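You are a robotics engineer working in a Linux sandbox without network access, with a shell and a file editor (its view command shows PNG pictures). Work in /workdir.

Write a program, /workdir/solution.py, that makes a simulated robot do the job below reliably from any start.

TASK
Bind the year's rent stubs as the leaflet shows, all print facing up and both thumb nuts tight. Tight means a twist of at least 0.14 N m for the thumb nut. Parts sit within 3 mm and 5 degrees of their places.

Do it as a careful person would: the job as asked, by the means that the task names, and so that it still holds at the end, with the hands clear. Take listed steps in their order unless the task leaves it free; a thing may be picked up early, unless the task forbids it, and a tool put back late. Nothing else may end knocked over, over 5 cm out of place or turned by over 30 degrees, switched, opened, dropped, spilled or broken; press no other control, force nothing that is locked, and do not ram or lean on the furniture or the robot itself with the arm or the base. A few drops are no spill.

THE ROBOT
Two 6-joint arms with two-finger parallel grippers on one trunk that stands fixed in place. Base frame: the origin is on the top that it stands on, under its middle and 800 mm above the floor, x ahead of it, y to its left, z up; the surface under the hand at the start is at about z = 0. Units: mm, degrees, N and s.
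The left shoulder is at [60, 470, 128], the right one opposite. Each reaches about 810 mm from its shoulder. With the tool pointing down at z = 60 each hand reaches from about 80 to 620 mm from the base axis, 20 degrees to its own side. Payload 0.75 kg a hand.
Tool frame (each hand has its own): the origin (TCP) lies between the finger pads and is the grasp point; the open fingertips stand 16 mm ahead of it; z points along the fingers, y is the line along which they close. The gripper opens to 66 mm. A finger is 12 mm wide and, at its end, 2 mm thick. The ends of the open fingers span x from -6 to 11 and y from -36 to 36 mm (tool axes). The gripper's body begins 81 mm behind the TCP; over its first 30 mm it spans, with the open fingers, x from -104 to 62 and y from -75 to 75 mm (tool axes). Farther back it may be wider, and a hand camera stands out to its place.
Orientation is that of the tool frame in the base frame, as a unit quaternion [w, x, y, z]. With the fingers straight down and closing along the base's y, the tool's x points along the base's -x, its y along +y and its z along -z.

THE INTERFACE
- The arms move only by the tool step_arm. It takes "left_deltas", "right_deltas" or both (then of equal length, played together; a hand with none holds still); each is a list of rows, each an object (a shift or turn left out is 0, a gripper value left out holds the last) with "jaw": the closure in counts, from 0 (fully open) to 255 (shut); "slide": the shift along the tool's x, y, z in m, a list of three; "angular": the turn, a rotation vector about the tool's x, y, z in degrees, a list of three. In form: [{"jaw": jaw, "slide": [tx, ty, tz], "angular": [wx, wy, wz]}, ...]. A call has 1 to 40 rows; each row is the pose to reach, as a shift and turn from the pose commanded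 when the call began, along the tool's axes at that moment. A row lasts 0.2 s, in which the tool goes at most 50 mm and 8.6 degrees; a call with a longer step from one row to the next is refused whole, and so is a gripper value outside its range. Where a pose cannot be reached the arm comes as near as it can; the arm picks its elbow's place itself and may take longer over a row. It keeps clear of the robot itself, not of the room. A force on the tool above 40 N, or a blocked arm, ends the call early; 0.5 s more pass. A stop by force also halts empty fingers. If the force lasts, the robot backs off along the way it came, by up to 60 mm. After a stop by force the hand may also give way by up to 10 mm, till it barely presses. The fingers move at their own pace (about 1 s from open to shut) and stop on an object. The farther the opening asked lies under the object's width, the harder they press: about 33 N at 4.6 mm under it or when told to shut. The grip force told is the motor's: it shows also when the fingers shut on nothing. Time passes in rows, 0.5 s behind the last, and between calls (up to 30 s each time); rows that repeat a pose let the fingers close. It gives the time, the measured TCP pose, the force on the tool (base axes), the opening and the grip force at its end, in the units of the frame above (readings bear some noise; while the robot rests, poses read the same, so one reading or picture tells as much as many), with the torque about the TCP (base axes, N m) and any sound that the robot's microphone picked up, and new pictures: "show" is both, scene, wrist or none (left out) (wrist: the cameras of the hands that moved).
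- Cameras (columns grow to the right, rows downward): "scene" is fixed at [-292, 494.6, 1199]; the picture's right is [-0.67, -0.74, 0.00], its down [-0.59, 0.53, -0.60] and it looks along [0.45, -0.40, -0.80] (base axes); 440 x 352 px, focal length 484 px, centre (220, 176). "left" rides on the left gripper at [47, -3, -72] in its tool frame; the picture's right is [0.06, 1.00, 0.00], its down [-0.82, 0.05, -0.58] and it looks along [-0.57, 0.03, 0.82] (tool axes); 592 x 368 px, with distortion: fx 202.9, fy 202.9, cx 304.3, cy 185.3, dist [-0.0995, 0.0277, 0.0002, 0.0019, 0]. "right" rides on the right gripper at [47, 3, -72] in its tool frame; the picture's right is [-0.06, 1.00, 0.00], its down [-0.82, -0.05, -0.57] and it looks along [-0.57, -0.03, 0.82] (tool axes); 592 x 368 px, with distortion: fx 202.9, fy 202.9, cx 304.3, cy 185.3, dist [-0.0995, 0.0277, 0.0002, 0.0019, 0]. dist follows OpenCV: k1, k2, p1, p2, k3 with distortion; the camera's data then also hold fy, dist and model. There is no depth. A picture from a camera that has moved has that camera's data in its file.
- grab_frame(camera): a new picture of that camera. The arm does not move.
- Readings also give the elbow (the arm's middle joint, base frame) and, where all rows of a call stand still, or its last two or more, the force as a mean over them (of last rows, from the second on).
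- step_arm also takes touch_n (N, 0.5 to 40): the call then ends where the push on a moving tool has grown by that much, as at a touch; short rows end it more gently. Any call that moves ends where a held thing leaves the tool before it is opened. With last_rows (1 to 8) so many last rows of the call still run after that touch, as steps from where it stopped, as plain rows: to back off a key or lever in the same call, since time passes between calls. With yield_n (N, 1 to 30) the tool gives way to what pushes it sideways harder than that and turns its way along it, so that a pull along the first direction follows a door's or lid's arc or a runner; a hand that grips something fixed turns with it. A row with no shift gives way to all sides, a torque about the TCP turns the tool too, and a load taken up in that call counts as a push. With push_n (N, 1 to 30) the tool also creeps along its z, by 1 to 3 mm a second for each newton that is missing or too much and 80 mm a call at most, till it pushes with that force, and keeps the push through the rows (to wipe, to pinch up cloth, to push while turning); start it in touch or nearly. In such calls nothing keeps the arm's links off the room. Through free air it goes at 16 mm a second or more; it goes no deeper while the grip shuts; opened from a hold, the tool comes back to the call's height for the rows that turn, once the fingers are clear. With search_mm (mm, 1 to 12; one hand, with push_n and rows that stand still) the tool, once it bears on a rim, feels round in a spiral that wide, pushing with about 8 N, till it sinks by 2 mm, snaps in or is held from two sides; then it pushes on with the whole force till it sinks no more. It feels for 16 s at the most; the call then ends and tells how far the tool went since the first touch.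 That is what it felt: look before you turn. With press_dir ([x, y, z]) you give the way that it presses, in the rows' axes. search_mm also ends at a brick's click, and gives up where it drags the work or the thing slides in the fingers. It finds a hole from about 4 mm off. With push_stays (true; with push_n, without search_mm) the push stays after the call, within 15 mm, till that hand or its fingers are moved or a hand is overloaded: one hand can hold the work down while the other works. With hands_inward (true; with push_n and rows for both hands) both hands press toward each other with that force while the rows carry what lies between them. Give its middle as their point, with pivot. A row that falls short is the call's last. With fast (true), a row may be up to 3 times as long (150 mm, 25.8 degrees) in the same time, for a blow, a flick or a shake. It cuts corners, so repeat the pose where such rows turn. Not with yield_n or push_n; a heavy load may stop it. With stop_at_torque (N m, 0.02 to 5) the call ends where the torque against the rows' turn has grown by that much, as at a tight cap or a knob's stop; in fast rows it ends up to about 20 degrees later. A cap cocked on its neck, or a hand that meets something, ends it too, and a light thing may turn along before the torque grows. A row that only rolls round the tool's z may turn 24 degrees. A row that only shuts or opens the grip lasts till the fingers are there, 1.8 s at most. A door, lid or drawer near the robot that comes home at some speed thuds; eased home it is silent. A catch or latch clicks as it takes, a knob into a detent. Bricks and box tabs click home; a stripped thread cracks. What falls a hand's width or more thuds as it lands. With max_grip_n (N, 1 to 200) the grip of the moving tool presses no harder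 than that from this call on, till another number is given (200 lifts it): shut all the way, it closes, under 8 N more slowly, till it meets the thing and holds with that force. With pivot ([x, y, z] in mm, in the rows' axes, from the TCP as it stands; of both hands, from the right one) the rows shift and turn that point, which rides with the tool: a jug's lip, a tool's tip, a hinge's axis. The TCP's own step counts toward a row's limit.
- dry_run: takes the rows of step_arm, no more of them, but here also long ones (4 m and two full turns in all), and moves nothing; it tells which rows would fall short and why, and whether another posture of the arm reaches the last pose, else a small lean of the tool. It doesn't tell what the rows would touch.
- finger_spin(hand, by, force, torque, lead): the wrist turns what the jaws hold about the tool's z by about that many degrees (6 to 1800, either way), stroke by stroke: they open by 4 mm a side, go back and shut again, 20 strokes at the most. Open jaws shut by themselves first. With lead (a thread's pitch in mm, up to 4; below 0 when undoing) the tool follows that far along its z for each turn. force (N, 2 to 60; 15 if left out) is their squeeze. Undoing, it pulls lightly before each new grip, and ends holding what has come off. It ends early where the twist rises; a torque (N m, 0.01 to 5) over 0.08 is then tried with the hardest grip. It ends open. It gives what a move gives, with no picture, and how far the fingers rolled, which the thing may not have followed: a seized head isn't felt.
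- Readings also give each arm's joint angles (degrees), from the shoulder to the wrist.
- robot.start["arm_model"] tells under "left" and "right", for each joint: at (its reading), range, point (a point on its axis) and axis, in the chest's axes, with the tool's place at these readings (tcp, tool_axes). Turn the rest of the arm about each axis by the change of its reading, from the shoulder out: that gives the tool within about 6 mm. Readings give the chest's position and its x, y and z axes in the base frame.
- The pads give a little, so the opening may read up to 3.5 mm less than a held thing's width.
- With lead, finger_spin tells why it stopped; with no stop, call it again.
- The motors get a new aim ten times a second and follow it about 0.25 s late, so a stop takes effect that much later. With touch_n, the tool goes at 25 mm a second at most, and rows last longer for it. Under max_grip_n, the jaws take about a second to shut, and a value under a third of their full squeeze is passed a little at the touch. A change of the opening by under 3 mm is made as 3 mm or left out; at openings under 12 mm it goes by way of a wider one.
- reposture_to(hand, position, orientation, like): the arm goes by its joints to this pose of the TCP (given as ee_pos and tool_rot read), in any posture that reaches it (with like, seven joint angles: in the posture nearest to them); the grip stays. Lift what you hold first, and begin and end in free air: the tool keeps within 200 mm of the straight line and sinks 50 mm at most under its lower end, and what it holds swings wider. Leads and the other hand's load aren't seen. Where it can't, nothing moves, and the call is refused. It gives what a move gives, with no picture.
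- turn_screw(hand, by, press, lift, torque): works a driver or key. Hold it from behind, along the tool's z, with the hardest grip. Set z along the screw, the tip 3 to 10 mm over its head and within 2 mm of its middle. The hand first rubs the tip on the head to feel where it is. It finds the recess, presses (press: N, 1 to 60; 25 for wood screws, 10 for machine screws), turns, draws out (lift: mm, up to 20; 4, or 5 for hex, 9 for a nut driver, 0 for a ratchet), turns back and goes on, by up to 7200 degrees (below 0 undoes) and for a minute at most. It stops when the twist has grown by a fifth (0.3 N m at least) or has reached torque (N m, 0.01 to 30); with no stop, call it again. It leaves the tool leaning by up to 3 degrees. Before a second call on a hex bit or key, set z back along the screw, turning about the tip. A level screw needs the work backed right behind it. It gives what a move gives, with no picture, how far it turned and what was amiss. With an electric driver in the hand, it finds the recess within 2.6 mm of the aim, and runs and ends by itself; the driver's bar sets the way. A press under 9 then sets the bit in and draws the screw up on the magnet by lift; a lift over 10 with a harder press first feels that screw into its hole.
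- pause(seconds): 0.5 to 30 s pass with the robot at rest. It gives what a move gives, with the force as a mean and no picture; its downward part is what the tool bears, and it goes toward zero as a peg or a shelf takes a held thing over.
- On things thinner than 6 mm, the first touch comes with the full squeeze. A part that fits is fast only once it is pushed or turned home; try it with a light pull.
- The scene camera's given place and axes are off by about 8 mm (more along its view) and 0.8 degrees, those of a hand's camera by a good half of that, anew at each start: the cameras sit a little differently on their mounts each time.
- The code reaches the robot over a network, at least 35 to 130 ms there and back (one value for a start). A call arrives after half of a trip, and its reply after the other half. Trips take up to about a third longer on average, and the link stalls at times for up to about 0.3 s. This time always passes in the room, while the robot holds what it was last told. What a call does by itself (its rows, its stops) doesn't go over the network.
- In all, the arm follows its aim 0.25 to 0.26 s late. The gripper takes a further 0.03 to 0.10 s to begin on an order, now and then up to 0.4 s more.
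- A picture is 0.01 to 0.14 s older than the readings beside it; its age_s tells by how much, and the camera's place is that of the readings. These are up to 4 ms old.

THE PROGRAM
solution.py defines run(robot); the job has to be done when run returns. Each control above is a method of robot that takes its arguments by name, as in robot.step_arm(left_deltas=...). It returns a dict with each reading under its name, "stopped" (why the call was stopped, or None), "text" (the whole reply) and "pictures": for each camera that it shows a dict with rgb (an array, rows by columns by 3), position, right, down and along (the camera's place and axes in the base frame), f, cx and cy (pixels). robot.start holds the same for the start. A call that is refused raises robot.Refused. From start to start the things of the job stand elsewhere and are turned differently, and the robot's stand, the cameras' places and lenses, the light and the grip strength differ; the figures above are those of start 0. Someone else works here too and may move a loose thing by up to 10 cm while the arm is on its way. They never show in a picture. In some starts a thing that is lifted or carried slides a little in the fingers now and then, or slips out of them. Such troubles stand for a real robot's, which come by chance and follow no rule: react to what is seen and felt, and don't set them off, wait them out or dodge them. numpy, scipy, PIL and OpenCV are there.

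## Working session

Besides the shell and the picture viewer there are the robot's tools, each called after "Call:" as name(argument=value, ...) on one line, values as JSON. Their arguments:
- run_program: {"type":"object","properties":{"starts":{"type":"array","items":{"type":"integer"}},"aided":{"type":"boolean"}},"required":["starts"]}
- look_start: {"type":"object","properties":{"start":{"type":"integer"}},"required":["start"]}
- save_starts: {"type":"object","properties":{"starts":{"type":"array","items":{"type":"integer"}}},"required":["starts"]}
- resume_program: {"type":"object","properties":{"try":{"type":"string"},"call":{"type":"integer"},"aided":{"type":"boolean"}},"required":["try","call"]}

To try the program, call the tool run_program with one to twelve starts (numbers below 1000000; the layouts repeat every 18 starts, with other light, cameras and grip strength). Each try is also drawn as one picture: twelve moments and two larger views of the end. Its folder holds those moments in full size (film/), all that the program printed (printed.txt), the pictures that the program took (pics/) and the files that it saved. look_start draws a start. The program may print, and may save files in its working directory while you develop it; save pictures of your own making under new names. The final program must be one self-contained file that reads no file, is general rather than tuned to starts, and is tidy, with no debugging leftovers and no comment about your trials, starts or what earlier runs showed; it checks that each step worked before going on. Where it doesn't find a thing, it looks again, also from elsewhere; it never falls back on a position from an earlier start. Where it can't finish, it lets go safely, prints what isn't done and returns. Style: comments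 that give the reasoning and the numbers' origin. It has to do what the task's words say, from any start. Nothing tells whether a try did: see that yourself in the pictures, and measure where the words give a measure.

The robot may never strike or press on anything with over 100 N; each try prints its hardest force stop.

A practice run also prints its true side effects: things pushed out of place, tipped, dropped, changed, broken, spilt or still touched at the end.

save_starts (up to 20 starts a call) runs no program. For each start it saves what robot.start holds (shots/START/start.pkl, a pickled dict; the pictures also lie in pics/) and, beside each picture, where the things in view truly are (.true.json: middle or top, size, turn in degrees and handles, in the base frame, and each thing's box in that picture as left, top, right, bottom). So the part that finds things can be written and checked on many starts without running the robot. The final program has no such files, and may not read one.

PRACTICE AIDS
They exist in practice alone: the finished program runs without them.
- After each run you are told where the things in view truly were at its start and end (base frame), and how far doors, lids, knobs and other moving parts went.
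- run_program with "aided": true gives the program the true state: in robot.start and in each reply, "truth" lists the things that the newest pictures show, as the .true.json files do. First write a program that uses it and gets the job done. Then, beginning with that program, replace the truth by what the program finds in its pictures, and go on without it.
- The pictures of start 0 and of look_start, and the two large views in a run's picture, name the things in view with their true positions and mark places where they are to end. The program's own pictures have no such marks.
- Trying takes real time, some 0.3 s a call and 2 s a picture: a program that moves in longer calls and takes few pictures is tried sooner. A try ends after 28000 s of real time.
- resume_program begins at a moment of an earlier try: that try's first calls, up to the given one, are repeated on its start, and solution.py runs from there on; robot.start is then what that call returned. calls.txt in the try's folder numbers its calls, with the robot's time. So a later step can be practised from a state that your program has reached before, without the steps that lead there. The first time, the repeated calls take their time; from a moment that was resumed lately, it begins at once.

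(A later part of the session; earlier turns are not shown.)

```bash
cd /workdir && cat mk.sh && wc -l src/*.py && grep -n "def work" -A70 src/e_job.py
```

```text
#!/bin/bash
# builds dev/sol.py (clean) and solution.py (with dev/dbg.py unless "final")
cd /workdir; cat src/[a-z]_*.py > dev/sol.py
if [ "$1" = final ]; then cp dev/sol.py solution.py; else cat dev/sol.py dev/dbg.py $1 > solution.py; fi
python -m py_compile solution.py
   92 src/a_head.py
  146 src/b_things.py
  246 src/c_arm.py
  308 src/d_vision.py
  857 src/e_job.py
 1649 total
228:    def working_place(self):
229-        """Midway between the boards, lying as the parts do."""
230-        edges, yaws = [], []
231-        for side in (1, -1):
232-            parts = [part for part in self.parts if part.side == side and part.pose is not None]
233-            yaws.append(np.median([yaw_of(part.pose) % 180 - 180 for part in parts]))
234-            along = level(0, 0, 0, yaws[-1])[:3, 0]
235-            end = side * max((side * carry(part.pose, part.corners()) @ along).max() for part in parts)
236-            edges.append((end - BINDER_X * along[0]) / along[1])
237-        return level(BINDER_X, np.clip(np.mean(edges), -45, 45), self.back.top, np.mean(yaws))
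238-
239-    @property
240-    def strayed(self):
241-        """Whether the binder is too far from its working place for one of the arms."""
242-        way = gap(self.back.pose, self.place)
243-        return norm(way[:2]) > 35 or abs(way[5]) > 20
244-
245-    def by_back(self, view):
246-        """The bare back's pose, or None. Its posts tell which way round it lies."""
247-        back = self.back
248-        if self.spot(view, back):
249-            return max((level(*back.pose[:2, 3], back.top, yaw_of(back.pose) + turn) for turn in (0, 180)),
250-                       key=lambda frame: sum(view.tip(tip, 3)[1] for tip in carry(frame, TIPS)))
251-
252-    def locate(self, arm):
253-        """Measures the binder anew with that arm's camera."""
254-        for _ in range(3):
255-            x, y = self.back.pose[:2, 3]
256-            bare = self.stack == [self.back]
257-            arm.travel(level(min(x - 15, 300), y, 170, 0) @ DOWN if bare else self.overhead(-arm.side), opening=OPENING)
258-            frame = self.by_back(arm.look()) if bare else self.binder_in(arm.look(), 9)
259-            if frame is not None:
260-                self.back.pose = frame
261-                return
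262-            self.find_binder(arm)
263-        raise Stuck("the binder couldn't be measured")
264-
265-    def fetch_binder(self):
266-        """Brings the binder to its working place: the bare back is carried by a post, a stack slid by its sides."""
267-        back = self.back
268-        if self.stack == [back]:
269-            width, lift, holds = 5, 14, [level(x, y, 38, yaw) for x, y, _ in TIPS for yaw in range(0, 360, 30)]
270-        else:
271-            width, lift, holds = 52, 0, [level(0, 0, max(self.height - 6, 26), yaw) for yaw in (0, 180)]
272-        arm = self.arms[int(back.pose[1, 3] < 0)]
273-        for _ in range(6):
274-            self.locate(arm)
275-            way = gap(back.pose, self.place)
276-            if norm(way[:2]) < 20 and abs(way[5]) < 12:
277-                return self.park(arm)
278-            plans = []
279-            for turn in (way[5], way[5] / 2):
280-                route = [level(*(back.pose[:2, 3] + share * way[:2]), 0, yaw_of(back.pose) + share * turn)
281-                         for share in np.linspace(0, 1, 6)]
282-                for hold in holds:
283-                    tools = [frame @ hold @ DOWN for frame in route]
284-                    if all(self.clear(tool) for tool in tools):
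285-                        plans.append((min(arm.room(tool) for tool in tools), tools, route[-1]))
286-                # Poses 36 degrees apart at most: 20 to spare at each means the roll never meets its end.
287-                plans = [plan for plan in plans if plan[0] > 20]
288-                if plans:
289-                    break
290-            else:
291-                raise Stuck("the binder is out of reach")
292-            _, tools, end = max(plans, key=lambda plan: plan[0])
293-            arm.travel(tools[0], opening=width + 35)
294-            arm.settle(tools[0], 2, 2)
295-            arm.shut(40 if lift else 15)
296-            if -3 < arm.width - width < 2:
297-                arm.move(*[nudged(tool, (0, 0, lift)) for tool in tools], tools[-1], pace=22)
298-                back.pose = nudged(end, (0, 0, back.top))
--
827:    def work(self):
828-        self.survey()
829-        self.fetch_binder()
830-        for arm in self.arms:
831-            self.sight_in(arm, -arm.side)
832-            self.park(arm)
833-        for part in self.parts:
834-            self.add(part)
835-        for nut in self.nuts:
836-            self.tighten(nut, 0)
837-        self.tighten(self.nuts[0], TIGHT)       # the second nut squeezes the stack, which eases the first
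838-
839-    def give_up(self):
840-        """Lays down what is held and takes the hands clear."""
841-        for arm in self.arms:
842-            with suppress(Dropped):
843-                if arm.held:
844-                    self.put_back(arm)
845-            arm.open(max(arm.width, 40))
846-            self.park(arm)
847-
848-
849-def run(robot):
850-    job = Job(robot)
851-    try:
852-        job.work()
853-        print("The stubs are bound and both thumb nuts are tight.")
854-    except (Stuck, robot.Refused) as reason:
855-        left = [part.name for part in job.parts if part not in job.stack]
856-        print(f"Stopped: {reason}. Not done: {', '.join(left + ['tightening the thumb nuts'])}.")
857-        job.give_up()
```

```bash
cd /workdir && cat src/a_head.py src/b_things.py src/c_arm.py
```

```text
"""Binds the year's rent stubs in the two-post binder, as the leaflet shows.

The holes have 0.75 mm of play on the posts, while the arms' readings are off by millimetres and
degrees. So everything is measured with the hand cameras, close to where it matters:

1. Both hands survey the desk from many sides; one fit gives the parts' places and the arms' faults.
2. The binder's back is brought to where both arms reach its posts.
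3. Part by part is measured, picked up, measured again in the fingers, slid down the posts, and
   checked on the stack. What falls or has been moved is sought and taken anew.
4. One hand holds the binder down while the other screws each thumb nut tight, judged by its twist.
"""

from contextlib import suppress
from dataclasses import dataclass, replace
from itertools import cycle, islice, product

import cv2
import numpy as np
from numpy.linalg import inv, norm
from scipy.optimize import least_squares
from scipy.spatial.transform import Rotation


class Stuck(Exception):
    """A step has failed for good; the message says which."""


class Dropped(Exception):
    """What a hand was carrying has left its fingers."""


# ---------------------------------------------------------------- geometry
# Poses are 4 x 4 matrices. Lengths are in mm and angles in degrees.

def pose(shift=(0, 0, 0), turn=(0, 0, 0)):
    result = np.eye(4)
    result[:3, :3] = cv2.Rodrigues(np.radians(np.array(turn, float)))[0]
    result[:3, 3] = shift
    return result


def turn_of(frame):
    """The rotation vector of a pose."""
    return Rotation.from_matrix(frame[:3, :3]).as_rotvec(degrees=True)


def gap(start, end):
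    """Shift and turn from one pose to another, in the base's axes."""
    return np.r_[end[:3, 3] - start[:3, 3], turn_of(end[:3, :3] @ start[:3, :3].T)]


def nudged(frame, shift=(0, 0, 0), turn=(0, 0, 0)):
    """A pose shifted, and turned about its own origin, in the base's axes."""
    result = pose(turn=turn) @ frame
    result[:3, 3] = frame[:3, 3] + shift
    return result


def level(x, y, z, yaw):
    return pose((x, y, z), (0, 0, yaw))


def yaw_of(frame):
    return np.degrees(np.arctan2(frame[1, 0], frame[0, 0]))


def wrapped(angle):
    return (angle + 180) % 360 - 180


def carry(frame, points):
    return np.asarray(points, float) @ frame[:3, :3].T + frame[:3, 3]


def unit(vectors):
    return vectors / (norm(vectors, axis=-1, keepdims=True) + 1e-12)


def box(frame, low, high):
    """A box as a solid: rows [n, d] such that n.p + d <= 0 holds inside."""
    return np.c_[np.r_[np.eye(3), -np.eye(3)], np.r_[np.negative(high), low]] @ inv(frame)


def meet(points, solids):
    """Whether any of the points lies in any of the solids."""
    return any((points @ solid[:, :3].T + solid[:, 3] < 0).all(1).any() for solid in solids)


DOWN = pose(turn=(0, 180, 0))   # the tool pointing down, seen from a level frame
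HALF_TURN = pose(turn=(0, 0, 180))
CIRCLE = np.array([(np.cos(angle), np.sin(angle), 0) for angle in np.radians(range(0, 360, 5))])


# -------------------------------------------------------------- the things
# Sizes were measured in the hand cameras' pictures. A thing's frame lies in the
# middle of its top face, x along it, y toward its holes.

WOOD, GREY, PINK, MAROON, YELLOW, BRASS, GREEN, BLUE = range(8)

BOARD_TOP = 8.0
POST_X, POST_Y = 40.0, 15.0     # posts and holes lie at (+-POST_X, POST_Y)
POST_LENGTH = 69.0              # above the back
LEDGE = 10.5                    # so far below a tip is a step on which a hole's rim may catch
NUT_SLIDE, PITCH = 7.4, 0.8     # a nut slides so far down its post, then the M5 thread takes it
TIPS = np.array([(x, POST_Y, POST_LENGTH) for x in (-POST_X, POST_X)])

# A nut's two cylinders: radius, and their ends from the middle of the head. A fallen nut comes to
# rest upright, upside down, or tilted to any side.
NUT_HEAD, NUT_COLLAR = (10.7, 5, -5), (6.3, -5, -9)
NUT_RESTS = [(0, 0), (180, 90), *product((25, 45, 65, 90, 115, 135, 155), range(0, 360, 10))]


@dataclass(eq=False)
class Thing:
    name: str
    colour: int
    size: tuple                 # length, width, thickness
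    top: float                  # height of its top face where it is laid out
    side: int                   # laid out left (1) or right (-1) of the binder
    labels: tuple = ()          # white or grey fields: x from, x to, y from, y to
    tab: tuple = None           # index tab, likewise
    seat: tuple = (0, 0)        # where its middle belongs, over the back
    mirrors: tuple = ()         # colours of its surroundings that it takes on
    strict: bool = False        # whether a colour like its own counts as another
    pose: np.ndarray = None     # where it was last seen

    @property
    def outline(self):
        length, width, _ = self.size
        return -length / 2, length / 2, -width / 2, width / 2

    @property
    def round(self):
        return self.size[0] == self.size[1]

    @property
    def lies_level(self):
        """Whether it lies as flat and as high as it was laid out."""
        return abs(self.pose[2, 3] - self.top) < 4 and self.pose[2, 2] > np.cos(np.radians(3))

    @property
    def hues(self):
        """Its colour, and those that it passes for in odd light."""
        pairs = [pair for pair in ((PINK, MAROON), (YELLOW, BRASS)) if self.colour in pair and not self.strict]
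        return sum(pairs, (self.colour, *self.mirrors))

    @property
    def symmetric(self):
        """Whether it is the same when turned end for end."""
        return not (self.labels or self.tab)

    @property
    def yaws(self):
        """The turns worth telling apart in a first search."""
        half = 0 if self.round else 90 if self.symmetric else 180
        return -90 + np.arange(-half, half + 1, 6)

    @property
    def holes(self):
        """Their lower ends."""
        holes = (TIPS - (*self.seat, 0)) * (1, 1, 0) - (0, 0, self.size[2])
        return holes[abs(holes[:, 0]) < self.size[0] / 2]

    def corners(self):
        x0, x1, y0, y1 = self.outline
        return np.array([(x, y, 0) for x in (x0, x1) for y in (y0, y1)])

    def solid(self, frame, margin):
        length, width, thickness = self.size
        return box(frame, np.array([-length / 2, -width / 2, -thickness]) - margin,
                   np.array([length / 2, width / 2, 0]) + margin)

    def colours_at(self, x, y):
        """Its look from above, with a rim of wood; -1 where anything may show."""
        def outside(rect):
            return np.max([rect[0] - x, x - rect[1], rect[2] - y, y - rect[3]], axis=0)
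        away = np.hypot(x, y) - self.size[0] / 2 if self.round else outside(self.outline)
        if self.tab:
            away = np.minimum(away, outside(self.tab))
        # Seen at a slant, the side faces cover the ground next to the outline.
        skirt = self.size[2] / 2
        colours = np.where((away > skirt) & (away < skirt + 8), WOOD, -1)
        colours[away <= 0] = self.colour
        for label in self.labels:
            colours[outside(label) <= 0] = GREY
        return colours

    def edges(self, eye):
        """Points where its colour ends as seen from eye, and the outward normals."""
        if self.round:
            normals = CIRCLE[CIRCLE @ eye < self.size[0]]       # a nut's side mirrors other colours
            return normals * self.size[0] / 2, normals
        points, normals = border(self.outline)
        if self.tab:
            clear = (normals[:, 0] < 1) | (points[:, 1] < self.tab[2] - 2) | (points[:, 1] > self.tab[3] + 2)
            tab_points, tab_normals = border(self.tab)
            free = tab_normals[:, 0] > -1
            points, normals = np.r_[points[clear], tab_points[free]], np.r_[normals[clear], tab_normals[free]]
        # A side that faces the eye has the same colour and ends at its lower edge.
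        points[((eye - points) * normals).sum(1) > 0, 2] = -self.size[2]
        for label in self.labels:
            label_points, label_normals = border(label)
            points, normals = np.r_[points, label_points], np.r_[normals, -label_normals]
        return points, normals


class LeafletFoot(Thing):
    """The leaflet's white lower margin, with the riser's wood before and beside it; given a side, only that end."""

    def colours_at(self, x, y):
        beyond = (-self.side * x if self.side else abs(x)) - self.size[0] / 2
        colours = np.where((y > (-4 if self.side else -20)) & (y < 8) & (beyond < 16), WOOD, -1)
        colours[(y >= 0) & (y < 8) & (beyond < 0)] = GREY
        return colours


def border(rect):
    """Points round a rectangle, clear of its blurred corners, and their outward normals."""
    x0, x1, y0, y1 = rect
    xs, ys = (np.linspace(a + 2.5, b - 2.5, int((b - a) / 3)) for a, b in ((x0, x1), (y0, y1)))
    rows = [(x, y, 0, 0, n, 0) for y, n in ((y0, -1), (y1, 1)) for x in xs]
    rows += [(x, y, 0, n, 0, 0) for x, n in ((x0, -1), (x1, 1)) for y in ys]
    return np.hsplit(np.array(rows, float), 2)


def leaflet_order():
    """What goes over the posts, from the bottom up, as the leaflet shows it."""
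    parts = []
    for i, (name, colour) in enumerate((("pink", PINK), ("yellow", YELLOW), ("green", GREEN), ("blue", BLUE))):
        parts.append(Thing(name + " stub block", colour, (120, 52, 11), 19.0, 1, labels=((-54, 54, -23, 7),)))
        parts.append(Thing(name + " divider", colour, (120, 52, 1.6), 16.6, -1,
                           tab=(60, 69, 13 * i - 26, 13 * i - 13)))
    parts.append(Thing("cover", MAROON, (120, 52, 3), 18.0, -1, labels=((-39, 39, -20.8, 3.3),)))
    parts.append(Thing("clamp bar", GREY, (112, 14, 4), 19.0, 1, seat=(0, POST_Y)))
    for name, x in (("right", POST_X), ("left", -POST_X)):
        parts.append(Thing(name + " thumb nut", BRASS, (21.8, 21.8, 14), 22.0, 1, seat=(x, POST_Y)))
    return parts


# ----------------------------------------------------------------- the arms

JOINTS = [0, 1, 3, 4, 5, 6]     # the third of the seven readings is no joint
OPENING = 66.0
FINGERTIP = 16.0                # from the TCP along the tool
TRAVEL_HEIGHT = 120.0           # of the TCP: what it holds clears the posts by over 20 mm

# How the true arm differs from its readings, and how much to expect of each: joint
# offsets, sag per unit of lever, shift of its foot, shift and turn of its camera.
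OFFSETS, SAG, FOOT, LENS_SHIFT, LENS_TURN = np.split(np.arange(19), [6, 10, 13, 16])
FAULT_SPREAD = np.r_[1.5, 1.5, 1.5, 3, 3, 4, [0.1] * 4, [6] * 3, [5] * 3, [0.5] * 3]

# Friction keeps a joint still till its aim is PLAY degrees from it (measured by stepping each
# joint to and fro). Gravity shifts that band by BIAS, and by DROOP per unit of lever.
PLAY = np.array([0.26, 0.62, 0.45, 0.08, 0.1, 0.32])
BIAS = np.array([0, 0.25, -0.55, 0, -0.1, 0])
DROOP = np.array([0, 0.16, 0, 0, 0, 0])
LEAD = np.array([BIAS - PLAY, BIAS + PLAY])         # aim less reading, going down and going up


class Arm:
    """One arm, steered by the true pose of its tool rather than by its readings."""

    def __init__(self, robot, name, pair):
        self.robot, self.name, self.pair = robot, name, pair
        self.side = 1 if name == "left" else -1
        start, model = robot.start, robot.start["arm_model"][name]
        chest = pose(start["chest position"])
        chest[:3, :3] = Rotation.from_matrix(np.transpose(start["chest axes"])).as_matrix()
        self.rest = np.array(model["at"])[JOINTS]
        self.limits = np.array(model["range"])[JOINTS]
        self.pivots = carry(chest, model["point"])[JOINTS]
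        self.axes = unit(np.array(model["axis"])[JOINTS]) @ chest[:3, :3].T
        self.rest_tool = chest @ pose(model["tcp"], turn_of(np.transpose(model["tool_axes"])))
        self.clockwise = np.sign(self.axes[5] @ self.rest_tool[:3, 2])      # the last joint's sense
        shot = start["pictures"][name]
        lens_axes = np.transpose([shot["right"], shot["down"], shot["along"]])
        self.lens = inv(self.rest_tool) @ pose(shot["position"], turn_of(lens_axes))
        self.faults = np.zeros(len(FAULT_SPREAD))
        self.lead = LEAD.copy()
        self.idle = []                      # twists read while the wrist rolled clockwise without load
        self.balance = None                 # its camera's white balance
        self.lack = self.sense = None       # of each joint in the last move
        self.held = self.grip = None        # a thing and its pose in the tool
        self.read(start)
        self.aim, self.aim_known = self.aim_for(self.q, 0), False

    def read(self, reply):
        """Joint angles come rounded to 0.1 degree, a millimetre at the tool; the pose refines them."""
        q = np.array(reply[self.name + "_joint angles"])[JOINTS]
        w, x, y, z = reply[self.name + "_tool_rot"]
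        told = pose(reply[self.name + "_ee_pos"], Rotation.from_quat([x, y, z, w]).as_rotvec(degrees=True))
        tool, jacobian = self.chain(q)
        self.q = q + np.linalg.solve(jacobian.T @ jacobian + np.eye(6), jacobian.T @ gap(tool, told))
        self.width = reply[self.name + "_width"]
        self.push, self.twist = reply[self.name + "_force"][2], -told[:3, 2] @ reply[self.name + "_ft_torque"]

    def chain(self, q):
        """The tool of a faultless arm, and its shift and turn per degree of each joint."""
        frame, axes, pivots = np.eye(4), [], []
        for axis, pivot, angle in zip(self.axes, self.pivots, q - self.rest):
            axes.append(frame[:3, :3] @ axis)
            pivots.append(carry(frame, pivot))
            joint = pose(turn=axis * angle)
            joint[:3, 3] = pivot - joint[:3, :3] @ pivot
            frame = frame @ joint
        tool = frame @ self.rest_tool
        return tool, np.c_[np.radians(np.cross(axes, tool[:3, 3] - pivots)), axes].T

    def true_chain(self, q):
        bent = q + self.faults[OFFSETS]
        bent[1:5] += self.faults[SAG] * self.chain(q)[1][2, 1:5]
        tool, jacobian = self.chain(bent)
        return nudged(tool, self.faults[FOOT]), jacobian

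    @property
    def tool(self):
        return self.true_chain(self.q)[0]

    @property
    def wrist(self):
        """How far the tool is rolled clockwise from the middle of its range."""
        return self.clockwise * self.q[5]

    @property
    def mount(self):
        return nudged(self.lens, self.faults[LENS_SHIFT], self.faults[LENS_TURN])

    def joints_for(self, target, q):
        """The readings, near q, at which the tool truly is at target."""
        for _ in range(25):
            tool, jacobian = self.true_chain(q)
            step = np.linalg.solve(jacobian.T @ jacobian + 1e-4 * np.eye(6), jacobian.T @ gap(tool, target))
            q = q + step / max(1, abs(step).max() / 20)
            if abs(step).max() < 0.02:
                break
        return q

    def room(self, target):
        """How many degrees the joints have to spare at target; below 0 if it is out of reach."""
        q = wrapped(self.joints_for(target, self.rest))
        if norm(gap(self.true_chain(q)[0], target)) > 0.5 or q[2] < 25:    # the elbow is straight at 11
            return -1
        return min((q - self.limits[:, 0]).min(), (self.limits[:, 1] - q).min())

    def call(self, control, **arguments):
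        reply = getattr(self.robot, control)(**arguments)
        self.read(reply)
        return reply

    def step(self, rows, **options):
        """False if the call was cut short; both arms then hold the poses that they have."""
        reply = self.call("step_arm", **{self.name + "_deltas": rows}, **options)
        cut_short = reply["stopped"] or "out of reach" in reply["text"]
        if cut_short:
            for arm in self.pair:
                arm.read(reply)
                arm.aim, arm.aim_known = arm.aim_for(arm.q, 0), False
        if self.held and not self.has(self.held):
            raise Dropped
        return not cut_short

    def has(self, thing):
        """Whether the fingers are as far apart as the thing is wide; the pads give by up to 3.5 mm."""
        return -4 < self.width - thing.size[1] < 2.5

    @property
    def askew(self):
        """Whether what it holds has tilted too far to go over a post. A nut's tilt only shows as a shift."""
        return abs(self.grip[0, 3]) > 4 if self.held.round else self.grip[2, 2] > -np.cos(np.radians(12))

    def path(self, targets, pace):
        """Joint angles along straight lines through the targets, about pace mm apart."""
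        path, start = [self.q], self.tool
        targets = [a for a, b in zip(targets, targets[1:]) if norm(gap(a, b)) > 1] + [targets[-1]]
        for target in targets:
            # Roll and tilt are blended apart, so that the roll goes the way the wrist allows.
            change = inv(start) @ target
            roll = np.degrees(np.arctan2(change[1, 0] - change[0, 1], change[0, 0] + change[1, 1]))
            tilt = turn_of(change @ pose(turn=(0, 0, -roll)))
            shift = target[:3, 3] - start[:3, 3]
            unrolled = self.joints_for(nudged(start @ pose(turn=tilt), shift), path[-1])[5]
            roll = self.clockwise * (wrapped(unrolled + self.clockwise * roll) - unrolled)
            count = int(max(norm(shift), 4.5 * np.hypot(norm(tilt), roll)) / pace) + 1
            shares = np.arange(1, count + 1) / count
            if count > 1 and target is targets[-1]:     # ease in, or the joints overshoot
                shares = np.r_[shares[:-1], 1 - 0.4 / count, 1 - 0.1 / count, 1]
            for share in shares:
                frame = start @ pose(turn=share * tilt) @ pose(turn=(0, 0, share * roll))
                path.append(self.joints_for(nudged(frame, share * shift), path[-1]))
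            start = target

    def aim_for(self, q, sense):
        return q + self.lead.mean(0) + sense * np.ptp(self.lead, axis=0) / 2 + DROOP * self.chain(q)[1][2]

    def reset_aim(self):
        """Rows count from the pose last commanded. At the start and after a stop it has to be set anew."""
        self.aim, self.aim_known = self.aim_for(self.q, 0), True
        tool = self.chain(self.aim)[0]
        self.call("reposture_to", hand=self.name, position=list(tool[:3, 3]), like=list(np.insert(self.aim, 2, 0)),
                  orientation=list(np.roll(Rotation.from_matrix(tool[:3, :3]).as_quat(), 1)))

    def move(self, *targets, pace=30, opening=None):
        """Goes through the targets, aiming each joint ahead by its play."""
        path, aims = self.path(targets, pace), []
        sense, turned_at = np.zeros(6), path[0]
        for q in path[1:]:
            # A joint that need not move is aimed at the middle of its play, where it keeps still.
            moved = abs(q - turned_at) > 0.03
            sense, turned_at = np.where(moved, np.sign(q - turned_at), sense), np.where(moved, q, turned_at)
            aim = self.aim_for(q, sense)
            last = aims[-1] if aims else self.aim
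            stride = gap(self.chain(last)[0], self.chain(aim)[0])
            pieces = int(max(norm(stride[:3]) / 48, norm(stride[3:]) / 8.3)) + 1    # a row's limits
            aims += list(np.linspace(last, aim, pieces + 1)[1:])
        for first in range(0, len(aims), 40):
            origin, batch = inv(self.chain(self.aim)[0]), aims[first:first + 40]
            rows, self.aim = [row(origin @ self.chain(aim)[0]) for aim in batch], batch[-1]
            if opening is not None:
                rows[0]["jaw"] = jaw_for(opening)
            if not self.step(rows):
                return False
        self.lack, self.sense = path[-1] - self.q, sense
        return True

    def roll(self, q, wrist):
        """Goes to the joint angles q, a few mm away at most, and rolls the tool there by the last joint.

        The other joints creep to their aims meanwhile, so these are put in the middle of their play.
        """
        origin = inv(self.chain(self.aim)[0])
        self.aim = np.r_[self.aim_for(q, 0)[:5], self.aim[5]]
        first, angle = origin @ self.chain(self.aim)[0], wrist - self.clockwise * self.aim[5]
        self.aim[5] = self.clockwise * wrist
        turns = np.linspace(0, angle, int(abs(angle) / 23) + 2)     # a row that only rolls may turn by 24
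        return self.step([row(first @ pose(turn=(0, 0, turn))) for turn in turns])

    def learn(self, rate):
        """What a joint lacks after a move in free air teaches its play; at the wrist it is mostly noise."""
        if not self.aim_known:
            return
        sides = np.array([np.where(self.sense < 0, 1, 0.4), np.where(self.sense > 0, 1, 0.4)])
        self.lead += rate * sides * self.lack * (0.8, 1, 0.6, 0.3, 0.3, 0.4)
        self.lead = self.lead.clip(LEAD - PLAY - 0.2, LEAD + PLAY + 0.2)

    def settle(self, target, across, height, tries=4):
        """Corrects the tool in free air till it is within so many mm of target."""
        for _ in range(tries):
            error = gap(self.tool, target)
            if norm(error[:2]) + 0.5 * abs(error[5]) < across and abs(error[2]) < height or not self.move(target):
                break
            self.learn(0.6)

    def rise(self, height):
        """The pose straight above the tool, at that height at least."""
        return nudged(self.tool, (0, 0, max(0, height - self.tool[2, 3])))

    def travel(self, target, opening=None):
        """Goes up, across and down."""
        if not self.aim_known:
            self.move(self.rise(TRAVEL_HEIGHT))
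            self.reset_aim()
        over = nudged(target, (0, 0, max(0, TRAVEL_HEIGHT - target[2, 3])))
        if self.move(self.rise(TRAVEL_HEIGHT), over, target, opening=opening):
            self.learn(0.25)

    def shut(self, force, opening=0):
        self.step([{"jaw": jaw_for(opening)}] * 2, max_grip_n=force)

    def open(self, opening=OPENING):
        self.held = None
        self.step([{"jaw": jaw_for(opening)}])

    def look(self):
        return View(self, self.robot.grab_frame(camera=self.name)["pictures"][self.name])


def row(change):
    return {"slide": list(change[:3, 3] / 1000), "angular": list(turn_of(change))}


def jaw_for(opening):
    return int(round(255 * (1 - min(opening, OPENING) / OPENING)))
```

```bash
cd /workdir && sed -n 1,440p src/e_job.py
```

```text
# ------------------------------------------------------------------ the job

BINDER_X = 205.0        # where both arms reach the posts with ease
TIP_HEIGHT = 11.5       # fingertips in a grasp: midway between a board and the cards on its rails
STROKE = 330.0          # of the wrist on a nut, within its range of 350
MARGIN = 0.04           # N m: three times what the mean of two readings of the twist errs by
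TIGHT = 0.14 + MARGIN
STIFFNESS = 0.0016      # N m by which a nut's twist grows, at most, for each degree on the stack

# A post's chamfer finds a hole from 1.7 mm off, a nut's bore from 1.3. After a miss the aim is shifted about that
# far: first along the binder toward the camera, whose slanted view of a held part errs most that way; then across.
AIMS = [(0, 0), (0.6, 0), (1.8, 0), (-1.2, 0), (0, 1.2), (0, -1.2), *product((1.5, -1.2), (1.2, -1.2))]

# Points on the bulky parts of a hand, in the tool frame: the rail that the fingers run on, the
# camera, and the wrist with the housing opposite the camera.
HAND = np.array([(x, y, z) for x, rear in ((-27, -111), (21, -99))
                 for y in np.linspace(-75, 75, 7) for z in np.linspace(-79, rear, 4)]
                + [(62, y, -81) for y in (-20, 0, 20)]
                + [(x, y, z) for x in (-104, -70, -30, 30) for y in (-30, 0, 30) for z in range(-96, -200, -12)])


def end_of(grip):
    """Over which end of a held part the camera is: 1 for its x, -1 for the other."""
    return np.sign(grip[0, 0])


def reached(twists):
    """What a nut has been twisted with: the mean of the two highest readings. The first entry is only a guess."""
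    return sum(sorted(twists[1:])[-2:]) / 2


class Job:
    def __init__(self, robot):
        self.arms = []
        self.arms += [Arm(robot, name, self.arms) for name in ("left", "right")]
        self.back = Thing("binder back", MAROON, (150, 68, 6), 6.0, 0)
        self.parts = leaflet_order()
        self.bar, *self.nuts = self.parts[-3:]
        self.bound_bar = replace(self.bar, mirrors=(WOOD,))     # on the cover no true wood is beside it
        self.stack = [self.back]
        self.place = None       # where the binder is worked on
        self.riser = []         # its solids
        self.vacated = []       # (size, pose) of the parts that have been taken
        self.misses = []        # the grasps that have failed since one held
        self.corrections = {}   # to the binder's pose as each lookout shows it
        self.boards = {}        # the middle of the board on each side
        self.nut_fell = False   # from then on, no nut is trusted to stand upright

    @property
    def height(self):
        """Of the stack, without the nuts."""
        return sum(part.size[2] for part in self.stack if not part.round)

    @property
    def face(self):
        """The binder as it looks from above: the uppermost sheet, and the bar on it if that is there."""
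        sheet = [part for part in self.stack if part.seat == (0, 0)][-1]
        bar = [np.add(self.bar.outline, (0, 0, POST_Y, POST_Y))] * (self.bar in self.stack)
        return replace(sheet, size=(*sheet.size[:2], min(self.height, 34)), side=0, top=self.height,
                       labels=(*sheet.labels, *bar),
                       pose=nudged(self.back.pose, (0, 0, self.height - self.back.top)))

    def seat(self, part):
        """The pose of a part on the stack, or where it goes next; of a nut, before it is screwed down."""
        below = self.stack[:self.stack.index(part)] if part in self.stack else self.stack
        under = POST_LENGTH - NUT_SLIDE if part.round else sum(other.size[2] for other in below) - self.back.top
        return self.back.pose @ pose((*part.seat, under + part.size[2]))

    def bulk(self, above):
        """The stack with its tabs as a solid, 3 mm wider all round and up to so far above its top."""
        return box(self.back.pose, (-63, -29, -20), (72, 29, self.height - self.back.top + above))

    def look(self, arm):
        view = arm.look()
        if arm.held:
            view.solids.append(arm.held.solid(view.tool @ arm.grip, 1.5))
        return view

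    def park(self, arm):
        arm.travel(level(220, 300 * arm.side, 180, -90 * arm.side) @ DOWN)

    # ---- finding out where everything is

    def sight(self, view, things):
        """Sightings of the things' corners; a thing seen for the first time gets its pose."""
        sightings = []
        for thing in things:
            if thing.pose is None and thing.side != -view.arm.side:
                guess, match = view.search(thing, (300, 260 * thing.side, thing.top), 190, thing.yaws)
            elif thing.pose is not None and view.sees(carry(thing.pose, thing.corners())).sum() >= 3:
                guess, match = view.search(thing, thing.pose[:3, 3], 60, yaw_of(thing.pose) + np.arange(-16, 17, 4))
            else:
                continue
            if match < (0.7 if thing.pose is None else 0.55):
                continue
            frame, share = view.fit(thing, guess, (5, 5, 8, 3, 3, 4))
            points = thing.corners()[view.sees(carry(frame, thing.corners()))]
            if share > 0.6 and len(points) >= 3:
                sightings.append((view, thing, points, view.pixels(carry(frame, points))))
                if thing.pose is None:
                    thing.pose = guess
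        return sightings

    def survey(self):
        """Looks at the parts from many sides, which shows where they lie and how the arms err."""
        marks = [self.back] + self.parts[:-3]
        views, ahead = [], []
        for arm in self.arms:
            arm.travel(level(260, 260 * arm.side, 260, 0) @ DOWN, opening=OPENING)
        for arm in self.arms:
            s = arm.side

            def visit(x, y, z, yaw, tilt=(0, 0, 0)):
                arm.move(nudged(level(x, y, z, yaw) @ DOWN, turn=tilt))
                views.append(arm.look())
                self.sight(views[-1], [thing for thing in marks if thing.pose is None])
            visit(210, 190 * s, 250, 0)
            visit(335, 200 * s, 250, 0)
            visit(330, 110 * s, 290, 0, (0, -42, 0))
            ahead.append(views[-1])
            x, y = np.mean([t.pose[:2, 3] for t in marks if t.side == s and t.pose is not None], axis=0)
            visit(x - 10, y + 50 * s, 170, 0, (25 * s, 0, 0))
            visit(x - 10, y - 50 * s, 170, 0, (-25 * s, 0, 0))
            visit(x - 30, y - 50 * s, 170, 80 * s)
            visit(x - 60, y, 90, 0)
            visit(x - 30, y + 50 * s, 150, -90 * s)
            visit(x - 50, y - 20 * s, 130, -90 * s, (40 * s, 0, 0))
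            visit(220, 20 * s, 170, -90 * s)
            self.park(arm)
        for _ in range(2):
            calibrate(self.arms, [one for view in views for one in self.sight(view, marks)])
        self.find_riser(ahead)
        for side in (1, -1):    # the four coloured parts lie on the far two thirds of their board
            x, y = np.mean([t.pose[:2, 3] for t in self.parts[:8] if t.side == side and t.pose is not None], axis=0)
            self.boards[side] = level(x - 30, y, BOARD_TOP, 0)
        self.place = self.working_place()
        if self.back.pose is None:
            self.find(self.arms[0], self.back)
            self.park(self.arms[0])

    def find_riser(self, views):
        """The riser's top overhangs the desk just where a hand's rail is in a grasp."""
        foot = LeafletFoot("leaflet", GREY, (428, 8, 0), 135.0, 0)
        for view in views:
            view.place()
        whole, match = max((view.search(foot, (500, 30, foot.top), 120, np.arange(-112, -65, 1.5)) for view in views),
                           key=lambda found: found[1])
        if match < 0.4:
            raise Stuck("the riser with the leaflet wasn't found")
        for view in views:      # each arm sees the end that it has to keep clear of
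            side = view.arm.side
            end, match = view.search(replace(foot, size=(40, 8, 0), side=side), carry(whole, (-194 * side, 0, 0)), 40,
                                     [yaw_of(whole)])
            at = end @ pose((194 * side, 0, 0)) if match > 0.4 else whole
            # The riser is 500 wide and its planks 12 thick; it begins 40 before the leaflet. 5 mm are added.
            self.riser += [box(at @ pose((-128 * side, 0, 0)), (-128, -45, -15), (128, 190, 5)),
                           box(at @ pose((-244 * side, 0, 0)), (-11, -45, -135), (11, 190, 0))]

    def clear(self, tool, lift=60):
        """Whether a hand stays off the riser at this pose, and on its way straight up from it."""
        return not any(meet(carry(tool, HAND) + (0, 0, z), self.riser) for z in np.linspace(0, lift, 7))

    def off_binder(self, tool, opening):
        """Whether a hand stays off the binder."""
        fingers = [(x * (9 + 0.3 * up), side * (opening / 2 + out * (3 + 0.37 * up)), FINGERTIP - up)
                   for up in range(0, 80, 6) for x in (-1, 0, 1) for side in (-1, 1) for out in (0, 1)]
        # Fingertips may come down on the stack beside something that lies there, so its top is left out.
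        posts = [box(self.back.pose, tip - (8, 8, POST_LENGTH), tip + (8, 8, 5)) for tip in TIPS]
        return not meet(carry(tool, np.r_[fingers, HAND]), posts + [self.bulk(-6)])

    def free(self, arm, tool, opening):
        return self.clear(tool) and self.off_binder(tool, opening) and arm.room(tool) > 3

    def find(self, arm, thing):
        """Seeks a thing from high above: where it was last seen, then, if in doubt, from other places."""
        spots = [(x, y * arm.side) for x, y in ((210, 200), (320, 200), (250, 40), (260, 340), (140, 160))]
        if thing.pose is not None:
            aside = (30, 190 * arm.side) if arm.held else (-20, 0)      # what is held hides what is below
            spots.insert(0, (thing.pose[:2, 3] + aside).clip((140, -400), (330, 400)))
        least = 0.4 if thing.labels else 0.55
        best, thing.pose = least, None
        for x, y in spots:
            above = level(x, y, 220, 0) @ DOWN
            if best > least + 0.15 * abs(thing.side) or arm.room(above) < 0:
                continue
            arm.travel(above, opening=None if arm.held else OPENING)
            view, found = self.look(arm), []
            if thing.side:      # a part may have fallen on the binder, or look like one that is bound already
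                view.solids += [part.solid(self.seat(part), 2) for part in self.stack if part.hues == thing.hues]
                found.append(view.search(thing, self.face.pose[:3, 3] + (0, 0, thing.size[2]), 70, thing.yaws))
                found = [one for one in found if view.likeness(thing, one[0]) > 0.8]
                view.solids.append(self.bulk(2))
            found.append(view.search(thing, (x + 20, y, thing.top), 200, thing.yaws))
            if view.likeness(thing, found[-1][0]) < 0.5:
                found.pop()
            for guess, match in found:
                if match > best:
                    best, thing.pose = match, guess
        if thing.pose is None and not thing.side:       # a part is left to the other arm to seek
            raise Stuck("the binder wasn't found")

    def spot(self, view, thing):
        """Measures a loose thing anew, if it shows near where it was."""
        x, y, z = thing.pose[:3, 3]
        if thing.round:
            yaws, reach, ways = thing.yaws, 16, [(z, 10, 0.3)]
        else:   # it lies as it was laid out or, after a fall, askew on the desk, on a board or on other parts
            yaws, reach = thing.yaws[abs(wrapped(2 * (thing.yaws - yaw_of(thing.pose)))) < 30], 40
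            ways = [(thing.top, 3, 0.3), (z, 10, 10)] + [(thing.size[2] + under, 10, 10) for under in (0, 10, 20, 32)]
        fits = []
        for top, rise, tilt in ways:
            guess, match = view.search(thing, (x, y, top), reach, yaws)
            if match > 0.4:
                fits.append(view.fit(thing, guess, (3, 3, rise, tilt, tilt, 3), WIDE if tilt > 1 else NEAR))
                if fits[-1][1] > 0.9:
                    break
        frame, share = max(fits, key=lambda fit: fit[1], default=(None, 0))
        if share <= 0.5:
            return False
        if thing.round:     # its size tells its height within 2 mm: enough to know the board from the desk
            frame[2, 3] = next((top for top in (thing.top, thing.size[2]) if abs(frame[2, 3] - top) < 3.5), frame[2, 3])
        thing.pose = view.right_way_round(thing, frame) if thing.tab else frame
        return True

    # ---- placing the binder

    def working_place(self):
        """Midway between the boards, lying as the parts do."""
        edges, yaws = [], []
        for side in (1, -1):
            parts = [part for part in self.parts if part.side == side and part.pose is not None]
            yaws.append(np.median([yaw_of(part.pose) % 180 - 180 for part in parts]))
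            along = level(0, 0, 0, yaws[-1])[:3, 0]
            end = side * max((side * carry(part.pose, part.corners()) @ along).max() for part in parts)
            edges.append((end - BINDER_X * along[0]) / along[1])
        return level(BINDER_X, np.clip(np.mean(edges), -45, 45), self.back.top, np.mean(yaws))

    @property
    def strayed(self):
        """Whether the binder is too far from its working place for one of the arms."""
        way = gap(self.back.pose, self.place)
        return norm(way[:2]) > 35 or abs(way[5]) > 20

    def by_back(self, view):
        """The bare back's pose, or None. Its posts tell which way round it lies."""
        back = self.back
        if self.spot(view, back):
            return max((level(*back.pose[:2, 3], back.top, yaw_of(back.pose) + turn) for turn in (0, 180)),
                       key=lambda frame: sum(view.tip(tip, 3)[1] for tip in carry(frame, TIPS)))

    def locate(self, arm):
        """Measures the binder anew with that arm's camera."""
        for _ in range(3):
            x, y = self.back.pose[:2, 3]
            bare = self.stack == [self.back]
            arm.travel(level(min(x - 15, 300), y, 170, 0) @ DOWN if bare else self.overhead(-arm.side), opening=OPENING)
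            frame = self.by_back(arm.look()) if bare else self.binder_in(arm.look(), 9)
            if frame is not None:
                self.back.pose = frame
                return
            self.find_binder(arm)
        raise Stuck("the binder couldn't be measured")

    def fetch_binder(self):
        """Brings the binder to its working place: the bare back is carried by a post, a stack slid by its sides."""
        back = self.back
        if self.stack == [back]:
            width, lift, holds = 5, 14, [level(x, y, 38, yaw) for x, y, _ in TIPS for yaw in range(0, 360, 30)]
        else:
            width, lift, holds = 52, 0, [level(0, 0, max(self.height - 6, 26), yaw) for yaw in (0, 180)]
        arm = self.arms[int(back.pose[1, 3] < 0)]
        for _ in range(6):
            self.locate(arm)
            way = gap(back.pose, self.place)
            if norm(way[:2]) < 20 and abs(way[5]) < 12:
                return self.park(arm)
            plans = []
            for turn in (way[5], way[5] / 2):
                route = [level(*(back.pose[:2, 3] + share * way[:2]), 0, yaw_of(back.pose) + share * turn)
                         for share in np.linspace(0, 1, 6)]
                for hold in holds:
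                    tools = [frame @ hold @ DOWN for frame in route]
                    if all(self.clear(tool) for tool in tools):
                        plans.append((min(arm.room(tool) for tool in tools), tools, route[-1]))
                # Poses 36 degrees apart at most: 20 to spare at each means the roll never meets its end.
                plans = [plan for plan in plans if plan[0] > 20]
                if plans:
                    break
            else:
                raise Stuck("the binder is out of reach")
            _, tools, end = max(plans, key=lambda plan: plan[0])
            arm.travel(tools[0], opening=width + 35)
            arm.settle(tools[0], 2, 2)
            arm.shut(40 if lift else 15)
            if -3 < arm.width - width < 2:
                arm.move(*[nudged(tool, (0, 0, lift)) for tool in tools], tools[-1], pace=22)
                back.pose = nudged(end, (0, 0, back.top))
            arm.open(width + 35)
        raise Stuck("the binder couldn't be brought within reach of both hands")

    # ---- taking a thing

    def grasps(self, arm, thing, lean=0, along=0, turn=0):
        """The free tool poses with the fingertips on either side of a thing, the best first.

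        The best puts the camera at the end that will point to the arm's own side on the binder.
        """
        depth = TIP_HEIGHT - thing.top + 3 * abs(np.sin(np.radians(lean)))
        grasps = [thing.pose @ level(along, 0, depth, turn + yaw + 90 - 90 * arm.side) @ DOWN
                  @ pose(turn=(0, lean, 0)) @ pose((0, 0, -FINGERTIP)) for yaw in (0, 180)]
        return [grasp for grasp in grasps if self.clear(grasp, 6 if lean else 60) and arm.room(grasp) > 3]

    def pinch(self, arm, thing, grasp):
        """Lowers the open fingers round the thing and shuts them; the opening tells if they have it."""
        self.misses.append(grasp)
        up, depth = thing.pose[:3, 2], thing.top - TIP_HEIGHT
        above = nudged(grasp, (depth + 5) * up)
        arm.open(thing.size[1] + 10)
        arrived = arm.move(nudged(above, max(0, gap(above, arm.tool)[:3] @ up) * up), above, pace=15)
        if not arrived or gap(above, arm.tool)[2] > 4 or arm.push > 10:
            return False                               # a finger stands on something
        arm.settle(above, 2, 1.5, tries=2)
        # Beside a fallen thing the ground may be higher than under it, so the fingers feel their way.
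        for share in (1,) if thing.lies_level else (0.4, 0.6, 0.8, 1):
            goal = nudged(above, -share * (depth + 5) * up)
            arrived = arm.move(goal, pace=6)
            if not arrived or arm.push > 7 and gap(goal, arm.tool)[2] > 1:
                break
        short = gap(grasp, arm.tool)[2]
        if not arrived or short > depth + 1.5:
            return False
        if short > 3:                                  # fingertips on the ground have to slide on it
            arm.move(nudged(grasp, (0, 0, short - 2)))
        arm.shut(12 if thing.size[2] < 3 else 20, thing.size[1] - 7)    # cards get no more than they need
        if arm.has(thing):
            self.misses.clear()
        else:
            arm.open(thing.size[1] + 10)
        return arm.has(thing)

    def shift(self, arm, thing, grasp, way):
        """Lays a thing a little way off without turning it."""
        if self.pinch(arm, thing, grasp):
            lifted = nudged(grasp, (0, 0, 6 if thing.lies_level else 14))
            arm.move(lifted, nudged(lifted, way), nudged(grasp, way), pace=12)
            arm.open(thing.size[1] + 14)
            thing.pose, grasp = nudged(thing.pose, way), nudged(grasp, way)
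        return grasp

    def draw_out(self, arm, thing):
        """Fetches a thing from beside the riser and lays it where its like has lain.

        The hand leans so far that its rail passes under the riser's top.
        """
        def leaning():
            for lean in (50, 45, 55, 40, 60, 35):
                for grasp in self.grasps(arm, thing, lean):
                    if arm.side * grasp[1, 2] > 0:
                        return grasp
            raise Stuck(f"the {thing.name} is out of reach")
        grasp = leaning()
        others = [part.pose[:3, 3] for part in self.parts if part not in self.stack and part.pose is not None]
        ways = [frame[:3, 3] - thing.pose[:3, 3] for size, frame in self.vacated
                if size == thing.size and min(norm(frame[:3, 3] - other) for other in others) > 65]
        # Failing that, 12 mm nearer: a card still lies well on its 40 mm rails.
        way = min((way for way in ways if way[0] < -50), key=norm, default=np.array([-12, 0, 0])) * (1, 1, 0)
        over = np.array([0, 0, thing.top - TIP_HEIGHT + 5])
        front = nudged(grasp, over + (-80, way[1], 0))
        arm.travel(nudged(front, (0, 0, 12)), opening=OPENING)
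        arm.settle(front, 3, 1.5)
        arm.move(nudged(grasp, over), pace=15)
        if self.spot(self.look(arm), thing):
            grasp = self.shift(arm, thing, leaning(), way)
        else:
            thing.pose = None
        arm.move(nudged(grasp, over), front, pace=15)

    def push_along(self, arm, thing, view):
        """Pushes a thing lengthwise with shut fingers, so that one end stands out beyond its neighbour."""
        def hindrance(place):
            x, y = place
            return (3 * view.clutter(thing.pose, x, y, 14, 10)
                    + view.clutter(thing.pose, -1.2 * x, 0, 40, thing.size[1] + 26))
        self.misses.clear()
        behind, aside = thing.size[0] / 2 + 13, thing.size[1] / 4
        for x, y in sorted(((x, y) for y in (0, -aside, aside) for x in (-behind, behind)), key=hindrance):
            for grasp in self.grasps(arm, thing, along=x):
                start, way = nudged(grasp, y * thing.pose[:3, 1]), -42 * np.sign(x) * thing.pose[:3, 0] * (1, 1, 0)
                if all(self.off_binder(tool, 0) and self.clear(tool) for tool in (start, nudged(start, way))):
                    arm.travel(nudged(start, (0, 0, 20)), opening=0)
                    arm.settle(nudged(start, (0, 0, 18)), 1.5, 3)
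                    arm.move(start, nudged(start, way), nudged(start, 0.9 * way + (0, 0, 25)), pace=8)
                    thing.pose = nudged(thing.pose, 0.8 * way)
                    return

    def hover(self, thing, grasp):
        """Where to measure a thing from: 45 mm up it shows whole. A nut is seen plumb, free of parallax."""
        near, far = (grasp @ pose((-38 if thing.round else 8, 0, -up)) for up in (45, 90))
        return near if self.off_binder(nudged(near, (0, 0, -10)), OPENING) else far

    def way_for(self, thing, view, grasp, lean, along):
        """Which way to shift a thing if that grasp is too far out, or leans, and so won't do for carrying it."""
        laid_out = thing.size[2] > 5 and thing.lies_level       # a card on another card still lies level
        if abs(along) < (20 if laid_out else 40):               # a hand leans away from what is in its way
            return -30 * unit(grasp[:3, 2] * (1, 1, 0)) * bool(lean)
        room = [view.clutter(thing.pose, 0, side * (thing.size[1] / 2 + 12), 100, 14) for side in (-1, 1)]
        if min(room) < 0.1 < max(room) and laid_out:            # off its one neighbour
            return 11 * np.sign(room[0] - room[1]) * thing.pose[:3, 1] * (1, 1, 0)
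        return along * thing.pose[:3, 0] * (1, 1, 0)        # its middle to where the fingers have found room

    def overlap(self, thing, along):
        """How much of a card's width, so far along it, lies on other parts, which the fingers would take along."""
        others = [part.solid(part.pose, 3) for part in self.parts
                  if part not in (thing, *self.stack) and part.pose is not None and not part.round]
        points = carry(thing.pose, list(product((along - 7, along + 7), (-22, 0, 22), (-4,))))
        return np.mean([meet(point[None], others) for point in points])

    def choose(self, arm, thing, view, shifts):
        """The grasp that promises most, with its way_for: central, upright, new, and over bare wood."""
        turns = (0, -30, 30, -60, 60, 90) if thing.round else (0,)
        alongs = [along for along in (0, -12, 12, -24, 24, -38, 38, -50, 50) if abs(along) < thing.size[0] / 2]
        # What shows beside a thing that lies askew or high may be under it, and then does no harm.
        dread = 2 if thing.lies_level else 0.8
        best, width = (np.inf, None, None), thing.size[1]
        for along, turn, lean in product(alongs, turns, (0, -10, 10, -20, 20, -35, 35)):
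            cost = (1 + shifts / 2) * norm((along, 2 * lean, turn / 3)) / 120 + 3 * self.overlap(thing, along) ** 2
            for grasp in self.grasps(arm, thing, lean, along, turn) if cost < best[0] else ():
                frame = thing.pose @ level(0, 0, 0, turn)
                middle = carry(inv(frame) @ grasp, (0, 0, FINGERTIP - 10))[0]       # of the fingers' last 20 mm
                span = 34 + 2 * abs(middle - along)
                crowd = max(view.clutter(frame, middle, side * (width / 2 + 9.5), span, 9) for side in (-1, 1))
                choice = (cost + min(crowd * span / 8.5, dread), grasp, self.way_for(thing, view, grasp, lean, along))
                free = all(self.off_binder(tool, width + 10) and self.clear(tool, 10)
                           for tool in (grasp, nudged(grasp, choice[2])))
                stale = any(norm(gap(tool, miss)) < 9 for tool in (grasp, grasp @ HALF_TURN) for miss in self.misses)
                if choice[0] < best[0] and free and not stale:
                    best = choice
        return best[1:]
```

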